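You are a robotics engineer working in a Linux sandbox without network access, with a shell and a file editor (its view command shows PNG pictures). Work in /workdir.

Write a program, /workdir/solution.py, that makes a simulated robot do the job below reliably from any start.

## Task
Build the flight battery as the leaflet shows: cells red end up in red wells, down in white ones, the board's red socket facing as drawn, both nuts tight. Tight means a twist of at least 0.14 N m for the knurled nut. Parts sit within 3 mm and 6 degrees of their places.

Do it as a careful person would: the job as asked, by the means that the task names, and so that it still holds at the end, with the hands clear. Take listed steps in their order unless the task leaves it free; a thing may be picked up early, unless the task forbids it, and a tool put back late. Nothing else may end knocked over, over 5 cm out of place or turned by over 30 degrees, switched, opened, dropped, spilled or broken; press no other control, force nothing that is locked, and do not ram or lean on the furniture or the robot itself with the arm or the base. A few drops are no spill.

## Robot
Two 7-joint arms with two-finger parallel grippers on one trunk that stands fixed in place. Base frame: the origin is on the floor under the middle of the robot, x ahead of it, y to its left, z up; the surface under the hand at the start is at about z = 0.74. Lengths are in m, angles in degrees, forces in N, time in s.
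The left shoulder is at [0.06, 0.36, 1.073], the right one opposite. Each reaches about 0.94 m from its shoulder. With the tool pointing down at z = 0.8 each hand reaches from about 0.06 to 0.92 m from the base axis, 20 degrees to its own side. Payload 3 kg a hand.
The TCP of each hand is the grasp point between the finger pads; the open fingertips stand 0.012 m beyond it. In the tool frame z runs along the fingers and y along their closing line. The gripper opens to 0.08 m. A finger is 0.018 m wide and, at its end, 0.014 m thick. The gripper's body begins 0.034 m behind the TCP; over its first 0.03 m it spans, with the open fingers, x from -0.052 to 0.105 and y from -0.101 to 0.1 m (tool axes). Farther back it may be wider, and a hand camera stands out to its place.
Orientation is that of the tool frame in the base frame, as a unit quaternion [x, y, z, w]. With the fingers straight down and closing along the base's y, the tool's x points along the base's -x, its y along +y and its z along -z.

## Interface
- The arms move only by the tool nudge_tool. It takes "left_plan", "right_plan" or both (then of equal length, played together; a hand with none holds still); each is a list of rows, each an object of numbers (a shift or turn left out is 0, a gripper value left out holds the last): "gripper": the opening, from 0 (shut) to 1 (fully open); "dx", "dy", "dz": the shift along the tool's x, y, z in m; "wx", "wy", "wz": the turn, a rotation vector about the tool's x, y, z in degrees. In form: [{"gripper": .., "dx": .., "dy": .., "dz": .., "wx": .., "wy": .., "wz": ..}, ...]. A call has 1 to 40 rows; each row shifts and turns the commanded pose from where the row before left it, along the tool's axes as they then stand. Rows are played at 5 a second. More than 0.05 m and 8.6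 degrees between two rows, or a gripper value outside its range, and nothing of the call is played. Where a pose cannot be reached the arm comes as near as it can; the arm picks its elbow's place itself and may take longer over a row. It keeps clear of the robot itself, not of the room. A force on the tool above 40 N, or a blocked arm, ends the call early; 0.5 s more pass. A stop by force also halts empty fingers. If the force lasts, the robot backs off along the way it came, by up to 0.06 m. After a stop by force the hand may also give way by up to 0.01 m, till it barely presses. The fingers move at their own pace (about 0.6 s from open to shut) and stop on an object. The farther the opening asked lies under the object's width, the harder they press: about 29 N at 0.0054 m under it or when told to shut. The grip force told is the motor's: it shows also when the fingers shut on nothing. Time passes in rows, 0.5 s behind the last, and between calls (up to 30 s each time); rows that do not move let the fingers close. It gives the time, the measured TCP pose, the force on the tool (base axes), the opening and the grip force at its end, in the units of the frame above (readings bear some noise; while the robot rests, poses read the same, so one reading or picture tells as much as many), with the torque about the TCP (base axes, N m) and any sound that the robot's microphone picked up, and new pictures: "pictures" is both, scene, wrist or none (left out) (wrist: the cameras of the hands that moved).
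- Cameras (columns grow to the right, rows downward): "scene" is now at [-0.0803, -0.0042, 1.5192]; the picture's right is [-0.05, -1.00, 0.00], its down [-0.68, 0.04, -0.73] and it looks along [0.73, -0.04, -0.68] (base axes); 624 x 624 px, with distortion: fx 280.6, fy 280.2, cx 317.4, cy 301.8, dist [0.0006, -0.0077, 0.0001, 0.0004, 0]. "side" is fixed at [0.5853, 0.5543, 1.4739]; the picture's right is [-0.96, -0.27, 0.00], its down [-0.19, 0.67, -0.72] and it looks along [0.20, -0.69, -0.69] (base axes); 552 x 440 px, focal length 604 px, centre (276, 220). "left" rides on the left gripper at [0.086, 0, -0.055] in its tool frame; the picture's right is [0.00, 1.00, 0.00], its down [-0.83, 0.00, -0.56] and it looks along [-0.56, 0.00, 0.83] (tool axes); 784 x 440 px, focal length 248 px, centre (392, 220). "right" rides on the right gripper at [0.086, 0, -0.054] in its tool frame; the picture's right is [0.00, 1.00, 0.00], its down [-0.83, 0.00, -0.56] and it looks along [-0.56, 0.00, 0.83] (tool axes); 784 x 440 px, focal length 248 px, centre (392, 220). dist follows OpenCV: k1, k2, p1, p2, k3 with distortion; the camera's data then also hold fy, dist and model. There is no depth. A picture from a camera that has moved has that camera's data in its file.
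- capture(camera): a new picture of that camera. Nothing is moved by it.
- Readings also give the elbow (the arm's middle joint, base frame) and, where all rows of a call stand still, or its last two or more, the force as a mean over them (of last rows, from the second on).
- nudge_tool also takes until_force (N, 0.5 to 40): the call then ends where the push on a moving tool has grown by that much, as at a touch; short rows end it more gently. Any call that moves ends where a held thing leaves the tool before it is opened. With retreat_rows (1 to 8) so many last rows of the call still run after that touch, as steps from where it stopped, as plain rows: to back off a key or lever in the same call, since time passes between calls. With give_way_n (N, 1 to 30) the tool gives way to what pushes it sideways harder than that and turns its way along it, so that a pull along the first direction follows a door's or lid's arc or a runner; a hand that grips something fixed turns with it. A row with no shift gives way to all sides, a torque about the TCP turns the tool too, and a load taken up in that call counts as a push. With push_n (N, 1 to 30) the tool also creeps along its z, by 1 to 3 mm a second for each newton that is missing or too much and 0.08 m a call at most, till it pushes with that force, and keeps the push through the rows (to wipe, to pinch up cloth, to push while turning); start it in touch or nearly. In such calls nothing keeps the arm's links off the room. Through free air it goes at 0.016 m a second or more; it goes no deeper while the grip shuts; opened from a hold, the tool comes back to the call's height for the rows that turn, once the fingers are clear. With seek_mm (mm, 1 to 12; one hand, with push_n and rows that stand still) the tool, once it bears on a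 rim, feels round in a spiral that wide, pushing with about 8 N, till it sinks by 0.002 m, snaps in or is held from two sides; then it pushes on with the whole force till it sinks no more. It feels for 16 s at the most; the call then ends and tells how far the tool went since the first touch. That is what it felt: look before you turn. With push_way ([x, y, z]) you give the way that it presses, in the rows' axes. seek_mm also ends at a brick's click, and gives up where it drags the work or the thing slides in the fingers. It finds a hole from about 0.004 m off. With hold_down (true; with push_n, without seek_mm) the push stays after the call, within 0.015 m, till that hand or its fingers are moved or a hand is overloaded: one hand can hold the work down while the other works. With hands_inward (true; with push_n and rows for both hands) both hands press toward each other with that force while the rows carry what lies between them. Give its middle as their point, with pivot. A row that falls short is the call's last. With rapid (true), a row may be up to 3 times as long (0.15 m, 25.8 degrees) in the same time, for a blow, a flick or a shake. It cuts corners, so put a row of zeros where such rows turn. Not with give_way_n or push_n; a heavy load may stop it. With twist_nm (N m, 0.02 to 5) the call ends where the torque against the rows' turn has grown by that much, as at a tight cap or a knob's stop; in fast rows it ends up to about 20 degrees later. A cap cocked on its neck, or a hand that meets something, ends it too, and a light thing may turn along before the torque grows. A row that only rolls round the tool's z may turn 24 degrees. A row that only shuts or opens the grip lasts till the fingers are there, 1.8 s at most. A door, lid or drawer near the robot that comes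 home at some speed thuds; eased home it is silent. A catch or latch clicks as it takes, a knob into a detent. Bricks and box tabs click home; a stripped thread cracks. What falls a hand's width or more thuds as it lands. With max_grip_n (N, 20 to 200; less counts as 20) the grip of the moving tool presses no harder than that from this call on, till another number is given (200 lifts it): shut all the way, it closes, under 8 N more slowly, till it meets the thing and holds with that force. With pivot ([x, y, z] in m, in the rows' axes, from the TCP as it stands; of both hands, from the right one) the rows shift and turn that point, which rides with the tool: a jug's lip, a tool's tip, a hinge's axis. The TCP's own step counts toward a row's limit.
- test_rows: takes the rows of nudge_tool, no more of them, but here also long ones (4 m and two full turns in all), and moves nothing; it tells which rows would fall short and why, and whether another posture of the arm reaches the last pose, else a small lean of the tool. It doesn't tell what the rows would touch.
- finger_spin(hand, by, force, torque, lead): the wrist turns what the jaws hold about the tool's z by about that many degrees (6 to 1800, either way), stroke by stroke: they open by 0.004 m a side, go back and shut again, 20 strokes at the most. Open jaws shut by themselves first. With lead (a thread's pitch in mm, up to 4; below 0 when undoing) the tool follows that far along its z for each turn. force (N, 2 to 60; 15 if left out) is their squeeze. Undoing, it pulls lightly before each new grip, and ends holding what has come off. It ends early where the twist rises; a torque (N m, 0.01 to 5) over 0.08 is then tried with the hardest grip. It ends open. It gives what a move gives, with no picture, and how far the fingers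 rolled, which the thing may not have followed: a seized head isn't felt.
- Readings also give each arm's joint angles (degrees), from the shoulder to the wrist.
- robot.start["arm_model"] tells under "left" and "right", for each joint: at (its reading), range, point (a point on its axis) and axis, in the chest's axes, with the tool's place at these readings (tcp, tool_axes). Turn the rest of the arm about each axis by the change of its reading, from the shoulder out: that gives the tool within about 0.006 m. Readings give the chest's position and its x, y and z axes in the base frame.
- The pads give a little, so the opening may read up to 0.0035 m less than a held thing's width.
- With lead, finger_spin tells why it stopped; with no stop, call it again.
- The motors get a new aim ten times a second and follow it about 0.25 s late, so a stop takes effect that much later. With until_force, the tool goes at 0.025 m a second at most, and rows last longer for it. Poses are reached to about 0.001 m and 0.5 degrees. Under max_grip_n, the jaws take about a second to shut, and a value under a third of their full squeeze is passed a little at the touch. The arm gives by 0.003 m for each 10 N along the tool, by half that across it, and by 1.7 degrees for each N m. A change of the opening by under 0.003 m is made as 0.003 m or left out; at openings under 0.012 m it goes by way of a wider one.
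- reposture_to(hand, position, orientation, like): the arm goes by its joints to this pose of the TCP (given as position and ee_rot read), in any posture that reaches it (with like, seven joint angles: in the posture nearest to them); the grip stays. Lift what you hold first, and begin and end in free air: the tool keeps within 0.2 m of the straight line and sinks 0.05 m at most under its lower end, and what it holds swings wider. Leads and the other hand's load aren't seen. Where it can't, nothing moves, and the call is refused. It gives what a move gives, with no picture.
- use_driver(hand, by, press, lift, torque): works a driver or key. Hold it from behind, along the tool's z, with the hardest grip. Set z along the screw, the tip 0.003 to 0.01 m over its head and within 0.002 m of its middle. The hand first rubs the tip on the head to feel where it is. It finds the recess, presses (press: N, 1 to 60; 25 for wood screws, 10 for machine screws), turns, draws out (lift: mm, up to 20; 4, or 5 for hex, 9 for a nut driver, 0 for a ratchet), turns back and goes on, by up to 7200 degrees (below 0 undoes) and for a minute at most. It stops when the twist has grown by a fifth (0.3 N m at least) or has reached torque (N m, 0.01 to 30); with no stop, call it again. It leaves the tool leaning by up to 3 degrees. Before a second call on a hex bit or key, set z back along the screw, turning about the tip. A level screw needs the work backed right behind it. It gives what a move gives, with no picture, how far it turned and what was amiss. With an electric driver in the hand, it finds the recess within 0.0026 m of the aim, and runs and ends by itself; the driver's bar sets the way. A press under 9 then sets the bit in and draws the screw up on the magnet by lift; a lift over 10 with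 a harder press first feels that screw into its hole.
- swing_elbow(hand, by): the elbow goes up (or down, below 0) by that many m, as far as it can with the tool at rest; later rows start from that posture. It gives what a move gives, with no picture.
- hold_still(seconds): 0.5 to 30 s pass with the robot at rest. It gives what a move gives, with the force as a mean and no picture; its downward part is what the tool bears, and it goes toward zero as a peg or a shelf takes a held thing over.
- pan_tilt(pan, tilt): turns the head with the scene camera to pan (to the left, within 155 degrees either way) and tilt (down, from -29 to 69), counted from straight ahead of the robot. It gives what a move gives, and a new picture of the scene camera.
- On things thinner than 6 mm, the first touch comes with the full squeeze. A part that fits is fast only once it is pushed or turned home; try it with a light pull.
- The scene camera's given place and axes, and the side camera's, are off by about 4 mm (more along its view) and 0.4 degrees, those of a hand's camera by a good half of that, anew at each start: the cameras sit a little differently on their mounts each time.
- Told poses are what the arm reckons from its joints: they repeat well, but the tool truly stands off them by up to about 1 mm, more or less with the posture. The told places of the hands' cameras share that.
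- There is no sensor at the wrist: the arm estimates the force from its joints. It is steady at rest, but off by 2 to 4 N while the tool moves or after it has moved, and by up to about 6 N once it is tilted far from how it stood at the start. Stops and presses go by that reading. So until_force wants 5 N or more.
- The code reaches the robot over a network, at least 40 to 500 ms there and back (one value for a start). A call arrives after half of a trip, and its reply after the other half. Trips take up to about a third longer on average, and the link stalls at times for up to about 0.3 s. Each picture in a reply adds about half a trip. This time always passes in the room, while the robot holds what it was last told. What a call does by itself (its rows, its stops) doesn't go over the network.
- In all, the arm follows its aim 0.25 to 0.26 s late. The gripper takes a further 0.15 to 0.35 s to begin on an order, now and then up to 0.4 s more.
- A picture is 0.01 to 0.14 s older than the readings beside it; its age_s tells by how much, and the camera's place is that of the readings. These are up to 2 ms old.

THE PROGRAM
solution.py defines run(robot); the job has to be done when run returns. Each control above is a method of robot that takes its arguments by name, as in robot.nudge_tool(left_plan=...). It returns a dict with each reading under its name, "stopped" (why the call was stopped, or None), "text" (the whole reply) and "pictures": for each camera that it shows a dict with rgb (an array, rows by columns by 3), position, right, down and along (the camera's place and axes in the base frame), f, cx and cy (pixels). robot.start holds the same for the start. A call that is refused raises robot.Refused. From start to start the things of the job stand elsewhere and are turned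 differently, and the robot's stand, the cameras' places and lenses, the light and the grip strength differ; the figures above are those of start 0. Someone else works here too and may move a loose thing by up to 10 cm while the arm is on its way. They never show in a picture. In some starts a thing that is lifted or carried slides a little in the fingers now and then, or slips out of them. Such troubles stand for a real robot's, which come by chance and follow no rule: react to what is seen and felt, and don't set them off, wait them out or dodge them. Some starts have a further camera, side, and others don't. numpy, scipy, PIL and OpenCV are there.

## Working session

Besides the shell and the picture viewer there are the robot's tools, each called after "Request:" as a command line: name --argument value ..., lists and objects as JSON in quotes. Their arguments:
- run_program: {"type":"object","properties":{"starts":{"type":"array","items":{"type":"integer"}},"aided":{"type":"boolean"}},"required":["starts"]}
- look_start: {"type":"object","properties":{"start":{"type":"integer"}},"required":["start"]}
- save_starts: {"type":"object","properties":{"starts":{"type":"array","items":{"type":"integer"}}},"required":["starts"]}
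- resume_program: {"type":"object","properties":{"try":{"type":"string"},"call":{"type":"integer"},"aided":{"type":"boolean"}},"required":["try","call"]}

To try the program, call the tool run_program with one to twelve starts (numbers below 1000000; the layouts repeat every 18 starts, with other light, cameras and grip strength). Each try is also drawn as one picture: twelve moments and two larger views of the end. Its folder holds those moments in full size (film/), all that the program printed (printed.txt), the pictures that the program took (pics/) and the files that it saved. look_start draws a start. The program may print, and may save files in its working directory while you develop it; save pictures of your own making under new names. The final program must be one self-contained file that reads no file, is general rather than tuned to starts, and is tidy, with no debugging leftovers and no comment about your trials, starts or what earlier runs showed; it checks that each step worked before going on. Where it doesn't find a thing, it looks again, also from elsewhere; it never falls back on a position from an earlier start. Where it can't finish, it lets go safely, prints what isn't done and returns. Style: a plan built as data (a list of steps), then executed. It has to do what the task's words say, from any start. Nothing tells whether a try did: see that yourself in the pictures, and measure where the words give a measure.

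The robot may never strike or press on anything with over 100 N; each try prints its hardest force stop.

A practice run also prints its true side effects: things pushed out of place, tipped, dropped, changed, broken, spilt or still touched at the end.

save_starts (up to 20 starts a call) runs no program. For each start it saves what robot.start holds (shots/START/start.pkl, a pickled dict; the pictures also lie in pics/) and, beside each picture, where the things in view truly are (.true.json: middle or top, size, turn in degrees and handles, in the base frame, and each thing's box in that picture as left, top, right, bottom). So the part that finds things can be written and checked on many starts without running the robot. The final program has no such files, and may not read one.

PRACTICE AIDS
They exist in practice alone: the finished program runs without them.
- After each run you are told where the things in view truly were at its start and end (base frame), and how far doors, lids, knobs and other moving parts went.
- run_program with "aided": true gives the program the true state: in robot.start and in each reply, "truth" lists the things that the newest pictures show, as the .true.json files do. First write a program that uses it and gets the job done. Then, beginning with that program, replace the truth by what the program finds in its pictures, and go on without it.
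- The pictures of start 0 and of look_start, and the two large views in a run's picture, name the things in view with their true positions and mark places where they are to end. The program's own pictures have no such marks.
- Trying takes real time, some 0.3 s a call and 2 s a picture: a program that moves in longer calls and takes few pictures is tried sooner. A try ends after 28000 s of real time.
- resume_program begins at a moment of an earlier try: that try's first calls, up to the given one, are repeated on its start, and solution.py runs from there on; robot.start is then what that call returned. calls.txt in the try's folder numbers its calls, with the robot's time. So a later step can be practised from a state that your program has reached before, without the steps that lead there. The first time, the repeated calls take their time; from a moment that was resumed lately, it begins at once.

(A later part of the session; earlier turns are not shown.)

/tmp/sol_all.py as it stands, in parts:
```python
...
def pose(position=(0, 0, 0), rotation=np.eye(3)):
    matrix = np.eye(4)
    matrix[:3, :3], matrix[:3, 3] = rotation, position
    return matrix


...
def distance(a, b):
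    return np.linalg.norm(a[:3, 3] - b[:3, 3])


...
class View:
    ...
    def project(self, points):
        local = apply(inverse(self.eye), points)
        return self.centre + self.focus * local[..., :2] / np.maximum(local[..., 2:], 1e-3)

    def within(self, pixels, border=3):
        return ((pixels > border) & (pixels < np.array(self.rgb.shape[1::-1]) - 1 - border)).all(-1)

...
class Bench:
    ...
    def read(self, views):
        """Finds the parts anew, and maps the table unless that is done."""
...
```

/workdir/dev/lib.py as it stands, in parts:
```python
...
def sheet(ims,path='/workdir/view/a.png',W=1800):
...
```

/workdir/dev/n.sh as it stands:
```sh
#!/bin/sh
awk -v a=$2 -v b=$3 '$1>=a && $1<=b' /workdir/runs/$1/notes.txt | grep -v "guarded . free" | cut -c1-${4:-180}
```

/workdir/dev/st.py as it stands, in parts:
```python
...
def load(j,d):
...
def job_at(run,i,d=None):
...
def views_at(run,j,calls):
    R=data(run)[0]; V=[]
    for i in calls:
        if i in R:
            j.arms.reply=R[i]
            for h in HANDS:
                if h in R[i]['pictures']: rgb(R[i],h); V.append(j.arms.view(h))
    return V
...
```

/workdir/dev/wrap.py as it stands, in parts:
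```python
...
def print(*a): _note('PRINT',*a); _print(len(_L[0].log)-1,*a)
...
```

Request:
run_program --starts '[72,73,74,75,76,77,78,79,80,81,82,83]' --aided true

```text
start 72: the program ran to its end; ended at 958 s after 403 calls; force stops 0; side effects: none; picture: runs/026_start72/film.png
truly, at the start (base frame, m): 
truly, at the end (base frame, m): pack base middle [0.6, 0.213, 0.78], turned 93.0 degrees; flight cell middle [0.619, 0.19, 0.777], turned -54.0 degrees; flight cell middle [0.584, 0.188, 0.777], turned 16.0 degrees; flight cell middle [0.583, 0.212, 0.777], turned 52.0 degrees; flight cell middle [0.581, 0.236, 0.777], turned -70.0 degrees; flight cell middle [0.617, 0.214, 0.777], turned 136.0 degrees; flight cell middle [0.616, 0.238, 0.777], turned -161.0 degrees; cell spacer middle [0.6, 0.213, 0.806], turned -87.0 degrees; contact board middle [0.6, 0.213, 0.82], turned 93.0 degrees; knurled nut middle [0.602, 0.165, 0.82], turned -161.0 degrees; knurled nut middle [0.597, 0.261, 0.82], turned -72.0 degrees; receiver middle [0.72, -0.425, 0.767], turned -90.0 degrees; timer cover middle [0.725, -0.6, 0.78], turned -90.0 degrees; card holder middle [0.72, -0.425, 0.747], turned -90.0 degrees
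12 set up the base: the base slipped out of the left hand
27 set up the base: the base slipped out of the left hand
63 cell red end up in the well at (24, -17.5): the cell slipped out of the left hand
102 cell red end down in the well at (0, -17.5): the cell slipped out of the left hand
176 board: the board slipped out of the right hand
403 The flight battery is built.

start 73: the program ran to its end; ended at 548 s after 175 calls; force stops 0; side effects: pack cell1 on the floor; picture: runs/026_start73/film.png
truly, at the start (base frame, m): pack base middle [0.584, -0.148, 0.78], turned -87.0 degrees; flight cell middle [0.592, 0.131, 0.772], turned -107.0 degrees; flight cell middle [0.727, 0.078, 0.776], turned -35.0 degrees; flight cell middle [0.765, 0.123, 0.776], turned 15.0 degrees; flight cell middle [0.769, 0.081, 0.776], turned 65.0 degrees; flight cell middle [0.807, 0.127, 0.776], turned 115.0 degrees; flight cell middle [0.81, 0.085, 0.776], turned 165.0 degrees; cell spacer middle [0.817, -0.363, 0.746], turned -118.0 degrees; contact board middle [0.754, -0.176, 0.748], turned -100.0 degrees; knurled nut middle [0.673, -0.404, 0.746], turned -98.0 degrees; knurled nut middle [0.651, -0.14, 0.746], turned -93.0 degrees; cell holder middle [0.767, 0.102, 0.748], turned -85.0 degrees; receiver middle [0.72, -0.525, 0.767], turned -90.0 degrees; card holder middle [0.72, -0.525, 0.747], turned -90.0 degrees; timer cover middle [0.725, -0.7, 0.78], turned -90.0 degrees; flight battery leaflet middle [1.001, 0.004, 0.873], turned -86.0 degrees
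truly, at the end (base frame, m): pack base middle [0.631, 0.0, 0.78], turned -90.0 degrees; flight cell middle [-0.138, 0.372, 0.009], turned 35.0 degrees; flight cell middle [0.614, 0.0, 0.777], turned -50.0 degrees; flight cell middle [0.613, -0.025, 0.777], turned -45.0 degrees; flight cell middle [0.613, 0.024, 0.777], turned 110.0 degrees; flight cell middle [0.649, 0.024, 0.777], turned 85.0 degrees; flight cell middle [0.648, 0.0, 0.777], turned -169.0 degrees; cell spacer middle [0.817, -0.363, 0.746], turned -118.0 degrees; contact board middle [0.754, -0.176, 0.748], turned -100.0 degrees; knurled nut middle [0.673, -0.404, 0.746], turned -98.0 degrees; knurled nut middle [0.651, -0.14, 0.746], turned -93.0 degrees; receiver middle [0.72, -0.525, 0.767], turned -90.0 degrees; card holder middle [0.72, -0.525, 0.747], turned -90.0 degrees; timer cover middle [0.725, -0.7, 0.78], turned -90.0 degrees
12 set up the base: the right arm was stopped: None
41 cell red end up in the well at (-24, -17.5): the cell slipped out of the left hand
113 cell red end down in the well at (24, 17.5): no cell can be taken
124 cell red end down in the well at (24, 17.5): no cell can be taken
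132 cell red end down in the well at (24, 17.5): no cell can be taken
141 cell red end down in the well at (24, 17.5): no cell can be taken
150 cell red end down in the well at (24, 17.5): no cell can be taken
158 cell red end down in the well at (24, 17.5): no cell can be taken
166 cell red end down in the well at (24, 17.5): no cell can be taken
175 cell red end down in the well at (24, 17.5): no cell can be taken
175 Not done: cell red end down in the well at (24, 17.5); spacer; board; screw nut 1 on; screw nut 2 on; tighten nut 1; tighten nut 2; hands clear

start 74: the program ran to its end; ended at 597 s after 215 calls; force stops 0; side effects: none; picture: runs/026_start74/film.png
truly, at the start (base frame, m): pack base middle [0.631, -0.038, 0.78], turned 138.0 degrees; flight cell middle [0.752, 0.134, 0.776], turned -69.0 degrees; flight cell middle [0.767, 0.095, 0.776], turned -19.0 degrees; flight cell middle [0.791, 0.15, 0.776], turned 31.0 degrees; flight cell middle [0.806, 0.11, 0.776], turned 81.0 degrees; flight cell middle [0.83, 0.165, 0.776], turned 131.0 degrees; flight cell middle [0.846, 0.126, 0.776], turned -179.0 degrees; cell spacer middle [0.797, -0.016, 0.746], turned -96.0 degrees; contact board middle [0.737, -0.311, 0.748], turned 10.0 degrees; knurled nut middle [0.631, -0.238, 0.746], turned -96.0 degrees; knurled nut middle [0.579, -0.236, 0.746], turned -33.0 degrees; cell holder middle [0.799, 0.13, 0.748], turned -69.0 degrees
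truly, at the end (base frame, m): pack base middle [0.631, 0.0, 0.78], turned 90.0 degrees; flight cell middle [0.648, 0.024, 0.777], turned -101.0 degrees; flight cell middle [0.648, 0.0, 0.777], turned -51.0 degrees; flight cell middle [0.648, -0.024, 0.777], turned 57.0 degrees; flight cell middle [0.613, 0.0, 0.777], turned -9.0 degrees; flight cell middle [0.613, -0.024, 0.777], turned 86.0 degrees; flight cell middle [0.614, 0.024, 0.777], turned -92.0 degrees; cell spacer middle [0.701, -0.004, 0.746], turned -90.0 degrees; contact board middle [0.737, -0.311, 0.748], turned 10.0 degrees; knurled nut middle [0.631, -0.238, 0.746], turned -96.0 degrees; knurled nut middle [0.579, -0.236, 0.746], turned -33.0 degrees; receiver middle [0.72, -0.525, 0.767], turned -90.0 degrees; card holder middle [0.72, -0.525, 0.747], turned -90.0 degrees; timer cover middle [0.725, -0.7, 0.78], turned -90.0 degrees
46 cell red end up in the well at (0, 17.5): the cell slipped out of the left hand
117 spacer: the spacer slipped out of the right hand
134 spacer: the spacer slipped out of the right hand
147 spacer: the spacer is not where it was
160 spacer: the spacer is not where it was
173 spacer: the spacer is not where it was
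186 spacer: the spacer is not where it was
198 spacer: the spacer is not where it was
212 spacer: the spacer is not where it was
215 Not done: spacer; board; screw nut 1 on; screw nut 2 on; tighten nut 1; tighten nut 2; hands clear

start 75: the program ran to its end; ended at 1126 s after 463 calls; force stops 0; side effects: none; picture: runs/026_start75/film.png
truly, at the start (base frame, m): pack base middle [0.787, -0.146, 0.78], turned 11.0 degrees; flight cell middle [0.559, 0.038, 0.772], turned 50.0 degrees; flight cell middle [0.744, 0.13, 0.776], turned -53.0 degrees; flight cell middle [0.795, 0.162, 0.776], turned -3.0 degrees; flight cell middle [0.785, 0.121, 0.776], turned 47.0 degrees; flight cell middle [0.835, 0.152, 0.776], turned 97.0 degrees; flight cell middle [0.826, 0.111, 0.776], turned 147.0 degrees; cell spacer middle [0.813, -0.314, 0.746], turned 125.0 degrees; contact board middle [0.734, 0.022, 0.748], turned -169.0 degrees; knurled nut middle [0.617, -0.195, 0.746], turned -105.0 degrees; knurled nut middle [0.66, -0.261, 0.746], turned 164.0 degrees; receiver middle [0.72, -0.525, 0.767], turned -90.0 degrees; card holder middle [0.72, -0.525, 0.747], turned -90.0 degrees; cell holder middle [0.79, 0.141, 0.748], turned -103.0 degrees
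truly, at the end (base frame, m): pack base middle [0.707, -0.121, 0.78], turned 111.0 degrees; flight cell middle [0.732, -0.137, 0.777], turned 70.0 degrees; flight cell middle [0.723, -0.114, 0.777], turned -60.0 degrees; flight cell middle [0.714, -0.092, 0.777], turned -12.0 degrees; flight cell middle [0.691, -0.127, 0.777], turned 48.0 degrees; flight cell middle [0.699, -0.149, 0.777], turned 89.0 degrees; flight cell middle [0.682, -0.104, 0.777], turned 57.0 degrees; cell spacer middle [0.707, -0.12, 0.805], turned 111.0 degrees; contact board middle [0.707, -0.121, 0.82], turned 111.0 degrees; knurled nut middle [0.724, -0.165, 0.82], turned 166.0 degrees; knurled nut middle [0.69, -0.076, 0.82], turned -146.0 degrees; receiver middle [0.72, -0.525, 0.767], turned -90.0 degrees; card holder middle [0.72, -0.525, 0.747], turned -90.0 degrees; timer cover middle [0.725, -0.7, 0.78], turned -90.0 degrees
12 set up the base: the right arm was stopped: None
88 cell red end down in the well at (-24, 17.5): the cell slipped out of the left hand
117 cell red end down in the well at (24, 17.5): the cell slipped out of the left hand
144 cell red end down in the well at (24, 17.5): the cell slipped out of the right hand
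162 cell red end down in the well at (24, 17.5): the cell slipped out of the left hand
206 spacer: the spacer slipped out of the right hand
240 screw nut 1 on: the nut is not where it was
463 The flight battery is built.

start 76: the program ran to its end; ended at 1273 s after 499 calls; force stops 0; side effects: none; picture: runs/026_start76/film.png
truly, at the start (base frame, m): pack base middle [0.644, 0.171, 0.78], turned 28.0 degrees; flight cell middle [0.667, 0.013, 0.776], turned -107.0 degrees; flight cell middle [0.655, -0.027, 0.776], turned -57.0 degrees; flight cell middle [0.707, 0.001, 0.776], turned -7.0 degrees; flight cell middle [0.695, -0.039, 0.776], turned 43.0 degrees; flight cell middle [0.747, -0.011, 0.776], turned 93.0 degrees; flight cell middle [0.735, -0.051, 0.776], turned 143.0 degrees; cell spacer middle [0.725, -0.194, 0.746], turned -104.0 degrees; contact board middle [0.681, -0.38, 0.748], turned 21.0 degrees; knurled nut middle [0.627, -0.193, 0.746], turned -16.0 degrees; knurled nut middle [0.619, -0.288, 0.746], turned -63.0 degrees; receiver middle [0.72, -0.525, 0.767], turned -90.0 degrees; card holder middle [0.72, -0.525, 0.747], turned -90.0 degrees; cell holder middle [0.701, -0.019, 0.748], turned -107.0 degrees
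truly, at the end (base frame, m): pack base middle [0.583, -0.002, 0.78], turned 93.0 degrees; flight cell middle [0.602, -0.024, 0.777], turned -133.0 degrees; flight cell middle [0.565, 0.022, 0.777], turned -166.0 degrees; flight cell middle [0.6, 0.023, 0.777], turned -30.0 degrees; flight cell middle [0.566, -0.003, 0.777], turned 14.0 degrees; flight cell middle [0.601, -0.001, 0.777], turned 111.0 degrees; flight cell middle [0.568, -0.026, 0.777], turned -8.0 degrees; cell spacer middle [0.584, -0.002, 0.805], turned -86.0 degrees; contact board middle [0.583, -0.002, 0.82], turned 94.0 degrees; knurled nut middle [0.581, 0.046, 0.82], turned 15.0 degrees; knurled nut middle [0.586, -0.05, 0.82], turned -161.0 degrees; receiver middle [0.72, -0.525, 0.767], turned -90.0 degrees; card holder middle [0.72, -0.525, 0.747], turned -90.0 degrees; timer cover middle [0.725, -0.7, 0.78], turned -90.0 degrees
37 cell red end up in the well at (24, -17.5): the cell slipped out of the left hand
58 cell red end up in the well at (0, 17.5): the cell slipped out of the right hand
76 cell red end up in the well at (0, 17.5): the cell slipped out of the right hand
105 cell red end down in the well at (0, -17.5): the cell slipped out of the right hand
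144 cell red end down in the well at (-24, 17.5): the cell slipped out of the left hand
162 cell red end down in the well at (-24, 17.5): the cell slipped out of the left hand
208 cell red end down in the well at (24, 17.5): the cell slipped out of the right hand
246 spacer: the spacer slipped out of the right hand
273 board: the fingers missed the board
499 The flight battery is built.

start 77: the program ran to its end; ended at 316 s after 120 calls; force stops 0; side effects: none; picture: runs/026_start77/film.png
truly, at the start (base frame, m): pack base middle [0.814, 0.15, 0.78], turned 12.0 degrees; flight cell middle [0.758, 0.33, 0.776], turned -78.0 degrees; flight cell middle [0.767, 0.289, 0.776], turned -28.0 degrees; flight cell middle [0.799, 0.339, 0.776], turned 22.0 degrees; flight cell middle [0.808, 0.298, 0.776], turned 72.0 degrees; flight cell middle [0.84, 0.348, 0.776], turned 122.0 degrees; flight cell middle [0.849, 0.307, 0.776], turned 172.0 degrees; cell spacer middle [0.606, 0.167, 0.746], turned 178.0 degrees; contact board middle [0.716, -0.091, 0.748], turned -92.0 degrees; knurled nut middle [0.616, -0.022, 0.746], turned -167.0 degrees; knurled nut middle [0.709, -0.002, 0.746], turned 145.0 degrees; receiver middle [0.72, -0.325, 0.767], turned -90.0 degrees; card holder middle [0.72, -0.325, 0.747], turned -90.0 degrees; timer cover middle [0.725, -0.5, 0.78], turned -90.0 degrees
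truly, at the end (base frame, m): pack base middle [0.706, 0.118, 0.78], turned 59.0 degrees; flight cell middle [0.718, 0.173, 0.763], turned 81.0 degrees; flight cell middle [0.767, 0.289, 0.776], turned -28.0 degrees; flight cell middle [0.799, 0.339, 0.776], turned 22.0 degrees; flight cell middle [0.808, 0.298, 0.776], turned 72.0 degrees; flight cell middle [0.84, 0.348, 0.776], turned 122.0 degrees; flight cell middle [0.849, 0.307, 0.776], turned 172.0 degrees; cell spacer middle [0.606, 0.167, 0.746], turned 178.0 degrees; contact board middle [0.716, -0.091, 0.748], turned -92.0 degrees; knurled nut middle [0.616, -0.022, 0.746], turned -167.0 degrees; knurled nut middle [0.709, -0.002, 0.746], turned 145.0 degrees; timer cover middle [0.725, -0.5, 0.78], turned -90.0 degrees; receiver middle [0.72, -0.325, 0.767], turned -90.0 degrees; card holder middle [0.72, -0.325, 0.747], turned -90.0 degrees; cell holder middle [0.804, 0.318, 0.748], turned -78.0 degrees; lap timer leaflet middle [1.014, -0.5, 0.873], turned -90.0 degrees
22 cell red end up in the well at (-24, -17.5): the cell slipped out of the left hand
39 cell red end up in the well at (-24, -17.5): the cell slipped out of the left hand
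56 cell red end up in the well at (-24, -17.5): the cell slipped out of the left hand
72 cell red end up in the well at (-24, -17.5): the fingers met something on their way to the cell
87 cell red end up in the well at (-24, -17.5): the fingers met something on their way to the cell
97 cell red end up in the well at (-24, -17.5): no cell can be taken
107 cell red end up in the well at (-24, -17.5): no cell can be taken
117 cell red end up in the well at (-24, -17.5): no cell can be taken
120 Not done: cell red end up in the well at (-24, -17.5); cell red end up in the well at (24, -17.5); cell red end up in the well at (0, 17.5); cell red end down in the well at (0, -17.5); cell red end down in the well at (-24, 17.5); cell red end down in the well at (24, 17.5); spacer; board; screw nut 1 on; screw nut 2 on; tighten nut 1; tighten nut 2; hands clear

start 78: the program ran to its end; ended at 662 s after 235 calls; force stops 0; side effects: none; picture: runs/026_start78/film.png
truly, at the start (base frame, m): 
truly, at the end (base frame, m): pack base middle [0.72, -0.029, 0.78], turned 90.0 degrees; flight cell middle [0.738, -0.004, 0.777], turned -145.0 degrees; flight cell middle [0.695, -0.004, 0.772], turned -92.0 degrees; flight cell middle [0.703, -0.028, 0.777], turned 50.0 degrees; flight cell middle [0.703, -0.052, 0.777], turned -36.0 degrees; flight cell middle [0.738, -0.028, 0.777], turned 75.0 degrees; flight cell middle [0.737, -0.053, 0.777], turned 108.0 degrees; cell spacer middle [0.598, -0.002, 0.746], turned -171.0 degrees; contact board middle [0.817, -0.248, 0.748], turned 90.0 degrees; knurled nut middle [0.735, -0.195, 0.746], turned -68.0 degrees; knurled nut middle [0.558, -0.104, 0.746], turned 164.0 degrees; receiver middle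 [0.72, -0.425, 0.767], turned -90.0 degrees; timer cover middle [0.725, -0.6, 0.78], turned -90.0 degrees; card holder middle [0.72, -0.425, 0.747], turned -90.0 degrees; cell holder middle [0.681, 0.202, 0.748], turned -95.0 degrees
22 cell red end up in the well at (-24, -17.5): the cell slipped out of the left hand
84 cell red end down in the well at (-24, 17.5): the cell slipped out of the left hand
105 cell red end down in the well at (-24, 17.5): the cell slipped out of the left hand
139 cell red end down in the well at (24, 17.5): no cell can be taken
152 cell red end down in the well at (24, 17.5): the cell is not where it was
165 cell red end down in the well at (24, 17.5): no cell can be taken
178 cell red end down in the well at (24, 17.5): no cell can be taken
192 cell red end down in the well at (24, 17.5): no cell can be taken
205 cell red end down in the well at (24, 17.5): no cell can be taken
219 cell red end down in the well at (24, 17.5): no cell can be taken
232 cell red end down in the well at (24, 17.5): no cell can be taken
235 Not done: cell red end down in the well at (24, 17.5); spacer; board; screw nut 1 on; screw nut 2 on; tighten nut 1; tighten nut 2; hands clear

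start 79: the program ran to its end; ended at 1042 s after 451 calls; force stops 0; side effects: none; picture: runs/026_start79/film.png
truly, at the start (base frame, m): 
truly, at the end (base frame, m): pack base middle [0.715, -0.006, 0.78], turned -97.0 degrees; flight cell middle [0.732, -0.008, 0.777], turned -63.0 degrees; flight cell middle [0.698, -0.004, 0.777], turned 47.0 degrees; flight cell middle [0.695, -0.028, 0.777], turned -6.0 degrees; flight cell middle [0.73, -0.032, 0.777], turned 57.0 degrees; flight cell middle [0.736, 0.015, 0.777], turned -24.0 degrees; flight cell middle [0.701, 0.02, 0.777], turned 106.0 degrees; cell spacer middle [0.715, -0.006, 0.806], turned 83.0 degrees; contact board middle [0.715, -0.006, 0.82], turned -97.0 degrees; knurled nut middle [0.721, 0.041, 0.819], turned -136.0 degrees; knurled nut middle [0.709, -0.054, 0.82], turned -102.0 degrees; receiver middle [0.72, -0.475, 0.767], turned -90.0 degrees; card holder middle [0.72, -0.475, 0.747], turned -90.0 degrees; timer cover middle [0.725, -0.65, 0.78], turned -90.0 degrees; cell holder middle [0.654, 0.157, 0.748], turned -78.0 degrees
34 cell red end up in the well at (24, -17.5): the cell slipped out of the left hand
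52 cell red end up in the well at (24, -17.5): the cell slipped out of the left hand
81 cell red end up in the well at (0, 17.5): the cell slipped out of the left hand
99 cell red end up in the well at (0, 17.5): the cell slipped out of the left hand
117 cell red end up in the well at (0, 17.5): the cell slipped out of the left hand
451 The flight battery is built.

start 80: the program ran to its end; ended at 607 s after 232 calls; force stops 0; side effects: none; picture: runs/026_start80/film.png
truly, at the start (base frame, m): 
truly, at the end (base frame, m): pack base middle [0.63, -0.002, 0.78], turned 90.0 degrees; flight cell middle [0.648, -0.026, 0.777], turned -143.0 degrees; flight cell middle [0.648, -0.002, 0.777], turned 168.0 degrees; flight cell middle [0.648, 0.022, 0.777], turned 7.0 degrees; flight cell middle [0.613, -0.002, 0.777], turned 9.0 degrees; flight cell middle [0.731, 0.261, 0.757], turned 100.0 degrees; flight cell middle [0.613, -0.026, 0.777], turned -139.0 degrees; cell spacer middle [0.775, 0.066, 0.746], turned 158.0 degrees; contact board middle [0.801, -0.102, 0.748], turned -64.0 degrees; knurled nut middle [0.683, -0.133, 0.746], turned -53.0 degrees; knurled nut middle [0.622, -0.151, 0.746], turned -83.0 degrees; receiver middle [0.72, -0.425, 0.767], turned -90.0 degrees; timer cover middle [0.725, -0.6, 0.78], turned -90.0 degrees; card holder middle [0.72, -0.425, 0.747], turned -90.0 degrees; cell holder middle [0.72, 0.26, 0.748], turned -82.0 degrees
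33 cell red end up in the well at (24, -17.5): the cell slipped out of the left hand
72 cell red end down in the well at (0, -17.5): the cell slipped out of the left hand
90 cell red end down in the well at (0, -17.5): the cell slipped out of the left hand
122 cell red end down in the well at (-24, 17.5): the cell slipped out of the left hand
159 cell red end down in the well at (24, 17.5): the fingers met something on their way to the cell
169 cell red end down in the well at (24, 17.5): no cell can be taken
179 cell red end down in the well at (24, 17.5): no cell can be taken
189 cell red end down in the well at (24, 17.5): no cell can be taken
199 cell red end down in the well at (24, 17.5): no cell can be taken
209 cell red end down in the well at (24, 17.5): no cell can be taken
219 cell red end down in the well at (24, 17.5): no cell can be taken
229 cell red end down in the well at (24, 17.5): no cell can be taken
232 Not done: cell red end down in the well at (24, 17.5); spacer; board; screw nut 1 on; screw nut 2 on; tighten nut 1; tighten nut 2; hands clear

start 81: the program ran to its end; ended at 635 s after 228 calls; force stops 0; side effects: pack spacer on the floor; picture: runs/026_start81/film.png
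truly, at the start (base frame, m): 
truly, at the end (base frame, m): pack base middle [0.631, 0.0, 0.78], turned -90.0 degrees; flight cell middle [0.614, -0.024, 0.777], turned -102.0 degrees; flight cell middle [0.648, 0.024, 0.777], turned -55.0 degrees; flight cell middle [0.614, 0.024, 0.777], turned 56.0 degrees; flight cell middle [0.648, 0.0, 0.777], turned 1.0 degrees; flight cell middle [0.613, 0.0, 0.777], turned 96.0 degrees; flight cell middle [0.648, -0.024, 0.777], turned -138.0 degrees; cell spacer middle [0.901, -0.222, 0.006], turned 43.0 degrees; contact board middle [0.653, -0.327, 0.748], turned -85.0 degrees; knurled nut middle [0.563, -0.26, 0.746], turned 89.0 degrees; knurled nut middle [0.726, -0.088, 0.746], turned 142.0 degrees; receiver middle [0.72, -0.475, 0.767], turned -90.0 degrees; card holder middle [0.72, -0.475, 0.747], turned -90.0 degrees; timer cover middle [0.725, -0.65, 0.78], turned -90.0 degrees
69 cell red end down in the well at (-24, 17.5): the cell slipped out of the left hand
89 cell red end down in the well at (24, 17.5): the cell slipped out of the left hand
127 spacer: the spacer slipped out of the right hand
145 spacer: the spacer slipped out of the right hand
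158 spacer: no spacer can be taken
171 spacer: no spacer can be taken
184 spacer: no spacer can be taken
198 spacer: no spacer can be taken
211 spacer: no spacer can be taken
225 spacer: no spacer can be taken
228 Not done: spacer; board; screw nut 1 on; screw nut 2 on; tighten nut 1; tighten nut 2; hands clear

start 82: the program ran to its end; ended at 995 s after 402 calls; force stops 0; side effects: none; picture: runs/026_start82/film.png
truly, at the start (base frame, m): pack base middle [0.783, 0.119, 0.78], turned -75.0 degrees; flight cell middle [0.587, 0.289, 0.772], turned -53.0 degrees; flight cell middle [0.723, 0.272, 0.776], turned -71.0 degrees; flight cell middle [0.78, 0.286, 0.776], turned -21.0 degrees; flight cell middle [0.759, 0.25, 0.776], turned 29.0 degrees; flight cell middle [0.816, 0.265, 0.776], turned 79.0 degrees; flight cell middle [0.795, 0.229, 0.776], turned 129.0 degrees; cell spacer middle [0.763, -0.038, 0.746], turned -22.0 degrees; contact board middle [0.647, -0.198, 0.748], turned 172.0 degrees; knurled nut middle [0.632, -0.031, 0.746], turned -101.0 degrees; knurled nut middle [0.651, 0.166, 0.746], turned -7.0 degrees; receiver middle [0.72, -0.325, 0.767], turned -90.0 degrees; card holder middle [0.72, -0.325, 0.747], turned -90.0 degrees
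truly, at the end (base frame, m): pack base middle [0.589, 0.059, 0.78], turned -91.0 degrees; flight cell middle [0.571, 0.083, 0.777], turned -59.0 degrees; flight cell middle [0.571, 0.06, 0.777], turned -102.0 degrees; flight cell middle [0.606, 0.059, 0.777], turned -126.0 degrees; flight cell middle [0.605, 0.035, 0.777], turned -168.0 degrees; flight cell middle [0.606, 0.083, 0.777], turned 23.0 degrees; flight cell middle [0.57, 0.036, 0.777], turned 98.0 degrees; cell spacer middle [0.588, 0.059, 0.805], turned -91.0 degrees; contact board middle [0.588, 0.059, 0.82], turned -91.0 degrees; knurled nut middle [0.588, 0.011, 0.82], turned -105.0 degrees; knurled nut middle [0.589, 0.107, 0.82], turned -142.0 degrees; timer cover middle [0.725, -0.5, 0.78], turned -90.0 degrees; receiver middle [0.72, -0.325, 0.767], turned -90.0 degrees; card holder middle [0.72, -0.325, 0.747], turned -90.0 degrees; cell holder middle [0.77, 0.268, 0.748], turned -121.0 degrees; lap timer leaflet middle [1.014, -0.5, 0.873], turned -90.0 degrees
33 cell red end up in the well at (24, -17.5): the cell slipped out of the left hand
72 cell red end down in the well at (0, -17.5): the cell slipped out of the left hand
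100 cell red end down in the well at (-24, 17.5): the cell slipped out of the left hand
128 cell red end down in the well at (24, 17.5): the cell slipped out of the left hand
145 cell red end down in the well at (24, 17.5): the cell slipped out of the left hand
402 The flight battery is built.

start 83: the program ran to its end; ended at 1190 s after 501 calls; force stops 0; side effects: none; picture: runs/026_start83/film.png
truly, at the start (base frame, m): 
truly, at the end (base frame, m): pack base middle [0.622, 0.137, 0.78], turned -97.0 degrees; flight cell middle [0.608, 0.163, 0.777], turned -142.0 degrees; flight cell middle [0.636, 0.111, 0.777], turned 135.0 degrees; flight cell middle [0.601, 0.116, 0.777], turned -42.0 degrees; flight cell middle [0.639, 0.135, 0.777], turned -41.0 degrees; flight cell middle [0.604, 0.139, 0.777], turned 56.0 degrees; flight cell middle [0.642, 0.158, 0.777], turned -67.0 degrees; cell spacer middle [0.622, 0.137, 0.805], turned -97.0 degrees; contact board middle [0.622, 0.137, 0.82], turned -97.0 degrees; knurled nut middle [0.628, 0.185, 0.82], turned 102.0 degrees; knurled nut middle [0.616, 0.089, 0.82], turned -68.0 degrees; timer cover middle [0.725, -0.5, 0.78], turned -90.0 degrees; receiver middle [0.72, -0.325, 0.767], turned -90.0 degrees; card holder middle [0.72, -0.325, 0.747], turned -90.0 degrees; lap timer leaflet middle [1.014, -0.5, 0.873], turned -90.0 degrees
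44 cell red end up in the well at (0, 17.5): the cell slipped out of the left hand
72 cell red end down in the well at (0, -17.5): the cell slipped out of the left hand
105 cell red end down in the well at (0, -17.5): the cell doesn't go home
124 cell red end down in the well at (0, -17.5): the cell slipped out of the left hand
142 cell red end down in the well at (0, -17.5): the cell slipped out of the left hand
191 cell red end down in the well at (24, 17.5): the cell slipped out of the left hand
204 cell red end down in the well at (24, 17.5): the cell is not where it was
249 spacer: the spacer slipped out of the right hand
266 spacer: the spacer slipped out of the left hand
501 The flight battery is built.
```

```bash
cd /workdir/dev && cat > t38.py <<'E'
"""all drops: where, and how the thing came to rest"""
import pickle,glob,sys,re,numpy as np
np.set_printoptions(suppress=True,precision=0,linewidth=200)
NAME={'base':'pack base','spacer':'cell spacer','board':'contact board','nut':'knurled nut','cell':'flight cell'}
for d in sorted(sum((glob.glob('/workdir/runs/%s*'%a) for a in sys.argv[1:]),[])):
    L=pickle.load(open(d+'/log.pkl','rb')); N=open(d+'/notes.txt').read().split('\n')
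    for k,l in enumerate(N):
        m=re.match(r' *(\d+) PRINT .*the (\w+) slipped out of the (\w+)',l)
        if not m: continue
        i,name,h=int(m[1]),NAME[m[2]],m[3]; art=any('DROP' in x for x in N[k-2:k])
        p=np.array(L[i][h+'_position'])
        before=[t for t in L[i-3]['truth'] if t['name']==name]
        sv=[int(x.split()[0]) for x in N[k:] if 'survey' in x]
        if not sv: continue
        after=[t for e in L[sv[0]-4:sv[0]+1] for t in e['truth'] if t['name']==name]
        new=[t for t in after if all(np.linalg.norm(np.array(t['centre'])-b['centre'])>0.002 for b in before)]
        t=max(new,key=lambda t:min([np.linalg.norm(np.array(t['centre'])-b['centre']) for b in before]+[9])) if new else None
        nxt=[x for x in N[k+1:] if 'PRINT' in x or 'STEP' in x]
        print(d.split('start')[-1],i,'art' if art else 'NAT',m[2],'at',p*1000,'->',(np.array(t['centre'])*1000,'tilt',t['tilt'],'d %.0f'%(1000*np.linalg.norm(t['centre'][:2]-p[:2]))) if t else 'unseen','|',nxt[0].split(':')[-1][:45] if 'PRINT' in nxt[0] and 'slipped' not in nxt[0] else '')
E
python3 t38.py 026 | sed 's/array//'
```

```text
72 12 art base at [750.  10. 900.] -> unseen | 
72 27 art base at [732.  40. 900.] -> unseen | 
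72 63 art cell at [712.  89. 830.] -> unseen | 
72 102 art cell at [734. 143. 830.] -> unseen | 
72 176 art board at [656. -70. 837.] -> (([657., -66., 748.]), 'tilt', 0, 'd 4') | 
73 41 art cell at [613.  25. 892.] -> (([-138.,  372.,    9.]), 'tilt', 90, 'd 827') | 
74 46 art cell at [807. 110. 858.] -> unseen | 
74 117 art spacer at [797. -16. 830.] -> unseen | 
74 134 art spacer at [636.  -3. 846.] -> (([701.,  -4., 746.]), 'tilt', 180, 'd 65') |  the spacer is not where it was
75 88 art cell at [809. 136. 833.] -> (([811., 136., 776.]), 'tilt', 180, 'd 2') | 
75 117 NAT cell at [806. 100. 840.] -> unseen | 
75 144 art cell at [649. -87. 916.] -> (([610., -85., 749.]), 'tilt', 90, 'd 39') | 
75 162 art cell at [619. -58. 859.] -> (([603., -74., 749.]), 'tilt', 90, 'd 22') | 
75 206 art spacer at [ 653. -230.  838.] -> (([ 654., -227.,  757.]), 'tilt', 22, 'd 3') | 
76 37 art cell at [603.  25. 874.] -> (([603.,  24., 777.]), 'tilt', 0, 'd 1') | 
76 58 NAT cell at [696. -39. 859.] -> unseen | 
76 76 NAT cell at [735. -52. 870.] -> unseen | 
76 105 art cell at [630. -12. 871.] -> (([658.,  -5., 758.]), 'tilt', 83, 'd 29') | 
76 144 art cell at [608.  49. 912.] -> (([612.,  67., 753.]), 'tilt', 97, 'd 19') | 
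76 162 art cell at [623.  84. 804.] -> unseen | 
76 208 art cell at [665. 122. 943.] -> (([658., 117., 749.]), 'tilt', 90, 'd 8') | 
76 246 NAT spacer at [ 723. -190.  830.] -> unseen | 
77 22 art cell at [756. 331. 830.] -> unseen | 
77 39 art cell at [692. 271. 845.] -> (([692., 269., 772.]), 'tilt', 0, 'd 2') | 
77 56 art cell at [702. 145. 867.] -> (([718., 173., 763.]), 'tilt', 119, 'd 32') |  the fingers met something on their way to th
78 22 art cell at [641. 225. 872.] -> (([642., 226., 776.]), 'tilt', 0, 'd 1') | 
78 84 art cell at [695. -24. 885.] -> (([694.,  -4., 772.]), 'tilt', 90, 'd 20') | 
78 105 art cell at [676. 151. 842.] -> (([677., 145., 772.]), 'tilt', 0, 'd 6') | 
79 34 art cell at [530.  75. 861.] -> (([549.,  39., 749.]), 'tilt', 90, 'd 41') | 
79 52 art cell at [678.  56. 899.] -> (([678.,  57., 772.]), 'tilt', 0, 'd 1') | 
79 81 art cell at [699.  66. 881.] -> (([689., 106., 753.]), 'tilt', 83, 'd 42') | 
79 99 art cell at [685. 143. 848.] -> (([670., 185., 757.]), 'tilt', 79, 'd 45') | 
79 117 art cell at [619. 118. 836.] -> (([628.,  74., 749.]), 'tilt', 90, 'd 45') | 
80 33 art cell at [676. 130. 900.] -> (([674., 127., 772.]), 'tilt', 0, 'd 3') | 
80 72 art cell at [757. 287. 844.] -> unseen | 
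80 90 art cell at [655.  57. 877.] -> (([653.,  52., 777.]), 'tilt', 180, 'd 5') | 
80 122 art cell at [695. 244. 838.] -> (([731., 261., 757.]), 'tilt', 93, 'd 40') | 
81 69 art cell at [647.  25. 878.] -> (([648.,  24., 777.]), 'tilt', 180, 'd 2') | 
81 89 art cell at [786. 107. 861.] -> (([789.,  97., 772.]), 'tilt', 0, 'd 11') | 
81 127 art spacer at [ 624. -122.  836.] -> (([ 623., -122.,  746.]), 'tilt', 0, 'd 1') | 
81 145 art spacer at [525. -71. 839.] -> (([ 901., -222.,    6.]), 'tilt', 180, 'd 405') |  no spacer can be taken
82 33 art cell at [760. 202. 839.] -> (([761., 200., 772.]), 'tilt', 0, 'd 2') | 
82 72 art cell at [543. 190. 854.] -> (([543., 190., 772.]), 'tilt', 180, 'd 0') | 
82 100 art cell at [696. 165. 882.] -> (([696., 161., 772.]), 'tilt', 180, 'd 4') | 
82 128 art cell at [732. 194. 868.] -> (([705., 155., 749.]), 'tilt', 90, 'd 47') | 
82 145 art cell at [685. 128. 834.] -> (([707., 135., 749.]), 'tilt', 90, 'd 23') | 
83 44 art cell at [829. 170. 857.] -> unseen | 
83 72 art cell at [627. 138. 888.] -> (([631., 138., 795.]), 'tilt', 173, 'd 4') |  the cell doesn't go home
83 124 art cell at [562.  90. 867.] -> (([561.,  90., 772.]), 'tilt', 180, 'd 2') | 
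83 142 NAT cell at [518. 103. 834.] -> (([548.,  92., 772.]), 'tilt', 180, 'd 32') | 
83 191 art cell at [557. 126. 814.] -> (([577., 135., 760.]), 'tilt', 68, 'd 22') |  the cell is not where it was
83 249 art spacer at [702.  53. 843.] -> (([701.,  49., 747.]), 'tilt', 2, 'd 4') | 
83 266 NAT spacer at [684.  64. 816.] -> (([694.,  56., 747.]), 'tilt', 1, 'd 13') | 
```

```bash
cd /workdir/dev && cat > t39.py <<'E'
"""crop of a point in the logged pictures: RUN x y z calls..."""
from st import *
def crops(run,p,calls,k=4,r=60):
    j=job_at(run,calls[0]); out=[]
    for v in views_at(run,j,calls):
        u=v.project(np.array(p))
        if v.within(u):
            x,y=u.round().astype(int); im=np.pad(v.rgb,((r,r),(r,r),(0,0)))[y:y+2*r,x:x+2*r]
            out.append((distance(v.eye,pose(p)),cv2.resize(im.clip(0,255).astype(np.uint8),None,fx=k,fy=k,interpolation=cv2.INTER_CUBIC)))
    return [i for _,i in sorted(out,key=lambda t:t[0])]
if __name__=='__main__':
    ims=[]
    for run,p,calls in (('026_start74',(.701,-.004,.746),range(136,148)),('026_start77',(.718,.173,.763),range(58,72)),('026_start78',(.695,-.004,.772),range(140,153)),('026_start80',(.731,.261,.757),range(149,160))):
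        ims+=crops(run,p,list(calls),3,55)[:4]
    sheet(ims,W=1320)
E
python3 t39.py; ./n.sh 026_start74 134 160 230; ./n.sh 026_start77 56 97 300;  ./n.sh 026_start78 84 94 300; ./n.sh 026_start78 130 165 300; ./n.sh 026_start80 122 170 260 | grep -v "base q\|measure"
```

```text
 134 PRINT spacer: the spacer slipped out of the right hand
 142  survey missing [] ba0(632 -1 740 0.78) sp4(697 -4 740 0.54) bo5(736 -311 740 0.90) nu6(630 -237 740 1.00) nu6(577 -235 740 1.00)
 144   locate base q0.95 n84/17  [630.3   0.4 740.1] y89.8 t[0. 0.] moved [-2.1  1.1  0.1] ERR [-0.7  0.4] foot 0.1 yaw 90.0 tilt 0
 144   seated spacer False q0.04 n12/18 [ 0.4 -0.5  1.3]
 147   locate spacer q0.39 n117/7  [697.3  -3.8 740. ] y91.0 t[-0.  0.] moved [0. 0. 0.] ERR [-3.7  0.2] foot -0.0 yaw -90.0 tilt 180
 147  pick left spacer 4 yaw 90 pitch 0 w 80.0 N 0.0
 147 PRINT spacer: the spacer is not where it was
 155  survey missing [] ba0(632 -1 740 0.77) sp4(697 -5 740 0.52) bo5(735 -311 740 0.90) nu6(630 -237 740 1.00) nu6(577 -236 740 1.00)
 157   locate base q0.94 n84/17  [630.1   0.2 740. ] y89.8 t[ 0. -0.] moved [-2.1  0.9  0.1] ERR [-0.9  0.2] foot 0.0 yaw 90.0 tilt 0
 157   seated spacer False q0.04 n10/18 [ 0.4 -0.4  1.3]
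 160   locate spacer q0.38 n117/7  [697.2  -5.  740. ] y91.4 t[-0.  0.] moved [0. 0. 0.] ERR [-3.8 -1. ] foot -0.0 yaw -90.0 tilt 180
 160  pick left spacer 4 yaw 90 pitch 0 w 80.0 N 0.2
 160 PRINT spacer: the spacer is not where it was
  56 PRINT cell red end up in the well at (-24, -17.5): the cell slipped out of the left hand
  65  survey missing [] ba0(702 115 740 0.86) ce1~(795 339 778 0.77) ce3(716 170 749 0.74) ce1(802 297 777 0.74) ce3~(712 172 766 0.72) ce2(763 288 777 0.70) ce1(843 305 777 0.63) sp4(601 167 740 0.93) bo5(715 -90 740 0.89) nu6(616 -21 740 1.00) nu6(709 -2 740 1.00)
  67   locate base q0.66 n227/1  [704.3 118.1 739.8] y59.6 t[ 0. -0.] moved [ 2.1  3.3 -0.2] ERR [-2.7  1.1] foot -0.2 yaw 60.0 tilt 0
  67   seated cell False q0.00 n0/2 [0. 0. 0.]
  69   locate cell q0.92 n93/1 ASKEW [715.9 172.  762.4] y-123.5 t[27.4 41.4] moved [ 4.3  0.4 -3.5] ERR [-2.1 -1. ] foot -8.1 yaw 81.0 tilt 119
  71    guarded l stop off [ 0.6  0.1 46.3] F [-0.2, 0.1, 1.3]
  72  pick left cell 3 yaw 0 pitch -40 w 27.1 N 0.1
  72 PRINT cell red end up in the well at (-24, -17.5): the fingers met something on their way to the cell
  80  survey missing [] ba0(701 117 740 0.85) ce1(792 338 777 0.80) ce2(762 288 777 0.73) ce1(802 297 777 0.72) ce3~(713 172 761 0.69) ce1(843 305 777 0.66) ce3(809 344 753 0.50) sp4(601 167 740 0.90) bo5(715 -91 740 0.89) nu6(616 -22 740 1.00) nu6(705 -2 740 1.00)
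  82   locate base q0.65 n223/1  [703.7 117.8 739.7] y59.7 t[ 0. -0.] moved [ 2.4  0.4 -0.3] ERR [-3.3  0.8] foot -0.3 yaw 60.0 tilt 0
  82   seated cell False q0.00 n0/2 [0. 0. 0.]
  84   locate cell q0.86 n101/1 ASKEW [716.3 172.  761.7] y-123.6 t[27.7 41.7] moved [3.7 0.2 0.7] ERR [-1.7 -1. ] foot -8.8 yaw 82.0 tilt 119
  86    guarded l stop off [ 0.7 -0.5 41.4] F [2.4, -0.2, 0.5]
  87  pick left cell 3 yaw 0 pitch 16 w 26.4 N 0.0
  87 PRINT cell red end up in the well at (-24, -17.5): the fingers met something on their way to the cell
  95  survey missing [] ba0(701 117 740 0.86) ce1(792 337 777 0.77) ce1(803 297 777 0.71) ce3(716 170 749 0.70) ce2(763 288 777 0.69) ce1~(850 309 771 0.66) ce2(835 347 777 0.57) sp4(602 167 740 0.91) bo5(715 -91 740 0.89) nu6(616 -23 740 1.00) nu6(708 -3 740 0.98)
  97   locate base q0.98 n81/17  [703.9 118.9 739.7] y59.4 t[ 0. -0.] moved [ 3.   1.8 -0.3] ERR [-2.1  0.9] foot -0.3 yaw 59.0 tilt 0
  97   seated cell False q0.00 n0/18 [0. 0. 0.]
  97 PRINT cell red end up in the well at (-24, -17.5): no cell can be taken
  84 PRINT cell red end down in the well at (-24, 17.5): the cell slipped out of the left hand
 134   measure r cell q0.71 n61/6 [-0.2  0.  25. ] moved [0.1 0.  0.2] [ 0.5  0.3 -0. ] z 867.1 ERR [ 0.4 -0.1] foot 0.6 yaw -36.0 tilt 179
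 134   locate base q0.75 n300/1  [720.3 -29.2 740.1] y90.1 t[-0.  0.] moved [ 0.3 -0.5 -0.2] ERR [ 0.3 -0.2] foot 0.1 yaw 90.0 tilt 0
 136   measure r cell q0.59 n51/6 [ 0.7  0.  24.9] moved [ 0.9  0.  -0.1] [-0.6 -0.5 -0. ] z 800.3 ERR [ 0.7 -0.6] foot 0.8 yaw -36.0 tilt 180
 136   locate base q0.78 n162/1  [720.4 -29.5 740.4] y89.9 t[0. 0.] moved [ 0.1 -0.3  0.3] ERR [ 0.4 -0.5] foot 0.4 yaw 90.0 tilt 0
 139   locate base q0.68 n273/1  [720.4 -29.1 740.3] y90.1 t[-0.  0.] moved [-0.1  0.4 -0.1] ERR [ 0.4 -0.1] foot 0.3 yaw 90.0 tilt 0
 139   seated cell True q0.81 n63/2 [-0.1 -0.   0.3]
 139 STEP cell red end down in the well at (24, 17.5) t 359.6 real 381
 139 PRINT cell red end down in the well at (24, 17.5): no cell can be taken
 150  survey missing [] ba0(721 -30 740 0.73) ce2~(686 -14 791 0.46) sp4(597 -2 740 0.92) bo5(817 -248 740 0.85) nu6(558 -104 740 1.00) nu6(735 -195 740 1.00)
 152   locate cell q0.15 n17/7 ASKEW [686.4 -13.8 790.8] y-36.2 t[-32.   23.4] moved [0. 0. 0.] ERR [-8.6 -9.8] foot -0.7 yaw -92.0 tilt 90
 152  pick right cell 2 yaw 345 pitch -24 w 27.5 N 0.1
 152 PRINT cell red end down in the well at (24, 17.5): the cell is not where it was
 163  survey missing ['cell'] ba0(721 -31 740 0.75) sp4(598 -2 740 0.92) bo5(817 -247 740 0.83) nu6(558 -104 740 1.00) nu6(734 -195 740 1.00)
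 165   locate base q0.68 n409/1  [720.2 -28.9 740.3] y90.0 t[0. 0.] moved [-1.3  2.1  0.4] ERR [0.2 0.1] foot 0.3 yaw 90.0 tilt 0
 165   seated cell False q0.37 n29/2 [ 0.1 -0.5  0. ]
 165 PRINT cell red end down in the well at (24, 17.5): no cell can be taken
 122 PRINT cell red end down in the well at (-24, 17.5): the cell slipped out of the left hand
 130  survey missing [] ba0(630 -4 740 0.83) ce3(731 262 753 0.80) ce1(763 245 777 0.76) sp4(775 63 740 0.93) bo5(800 -102 740 0.82) nu6(622 -152 740 1.00) nu6(683 -134 740 1.00)
 132   seated cell False q0.00 n0/2 [0. 0. 0.]
 135   locate cell q0.78 n87/1  [763.8 245.8 776.6] y-0.0 t[-0. -0.] moved [ 0.3  0.9 -0.1] ERR [-0.2  0.8] foot 0.1 yaw 168.0 tilt 0
 138  pick left cell 1 yaw 300 pitch 0 w 17.5 N 42.0
 153   seated cell True q0.85 n66/2 [ 0.3  0.  -0. ]
 153 STEP cell red end down in the well at (24, 17.5) t 399.1 real 379
 156   locate cell q0.86 n101/1  [733.2 262.  753.3] y7.8 t[-56.8  -7.8] moved [1.9 0.5 0.1] ERR [2.2 1. ] foot -22.2 yaw 102.0 tilt 93
 158    guarded l stop off [-0.9 -0.4  6.2] F [0.1, -1.7, -0.3]
 159  pick left cell 3 yaw 180 pitch -32 w 27.4 N 0.1
 159 PRINT cell red end down in the well at (24, 17.5): the fingers met something on their way to the cell
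 167  survey missing [] ba0(631 -4 740 0.81) ce3(732 262 753 0.81) sp4(775 66 740 0.95) bo5(801 -104 740 0.84) nu6(622 -152 740 1.00) nu6(683 -134 740 1.00)
 169   seated cell False q0.00 n0/2 [0. 0. 0.]
 169 PRINT cell red end down in the well at (24, 17.5): no cell can be taken
```

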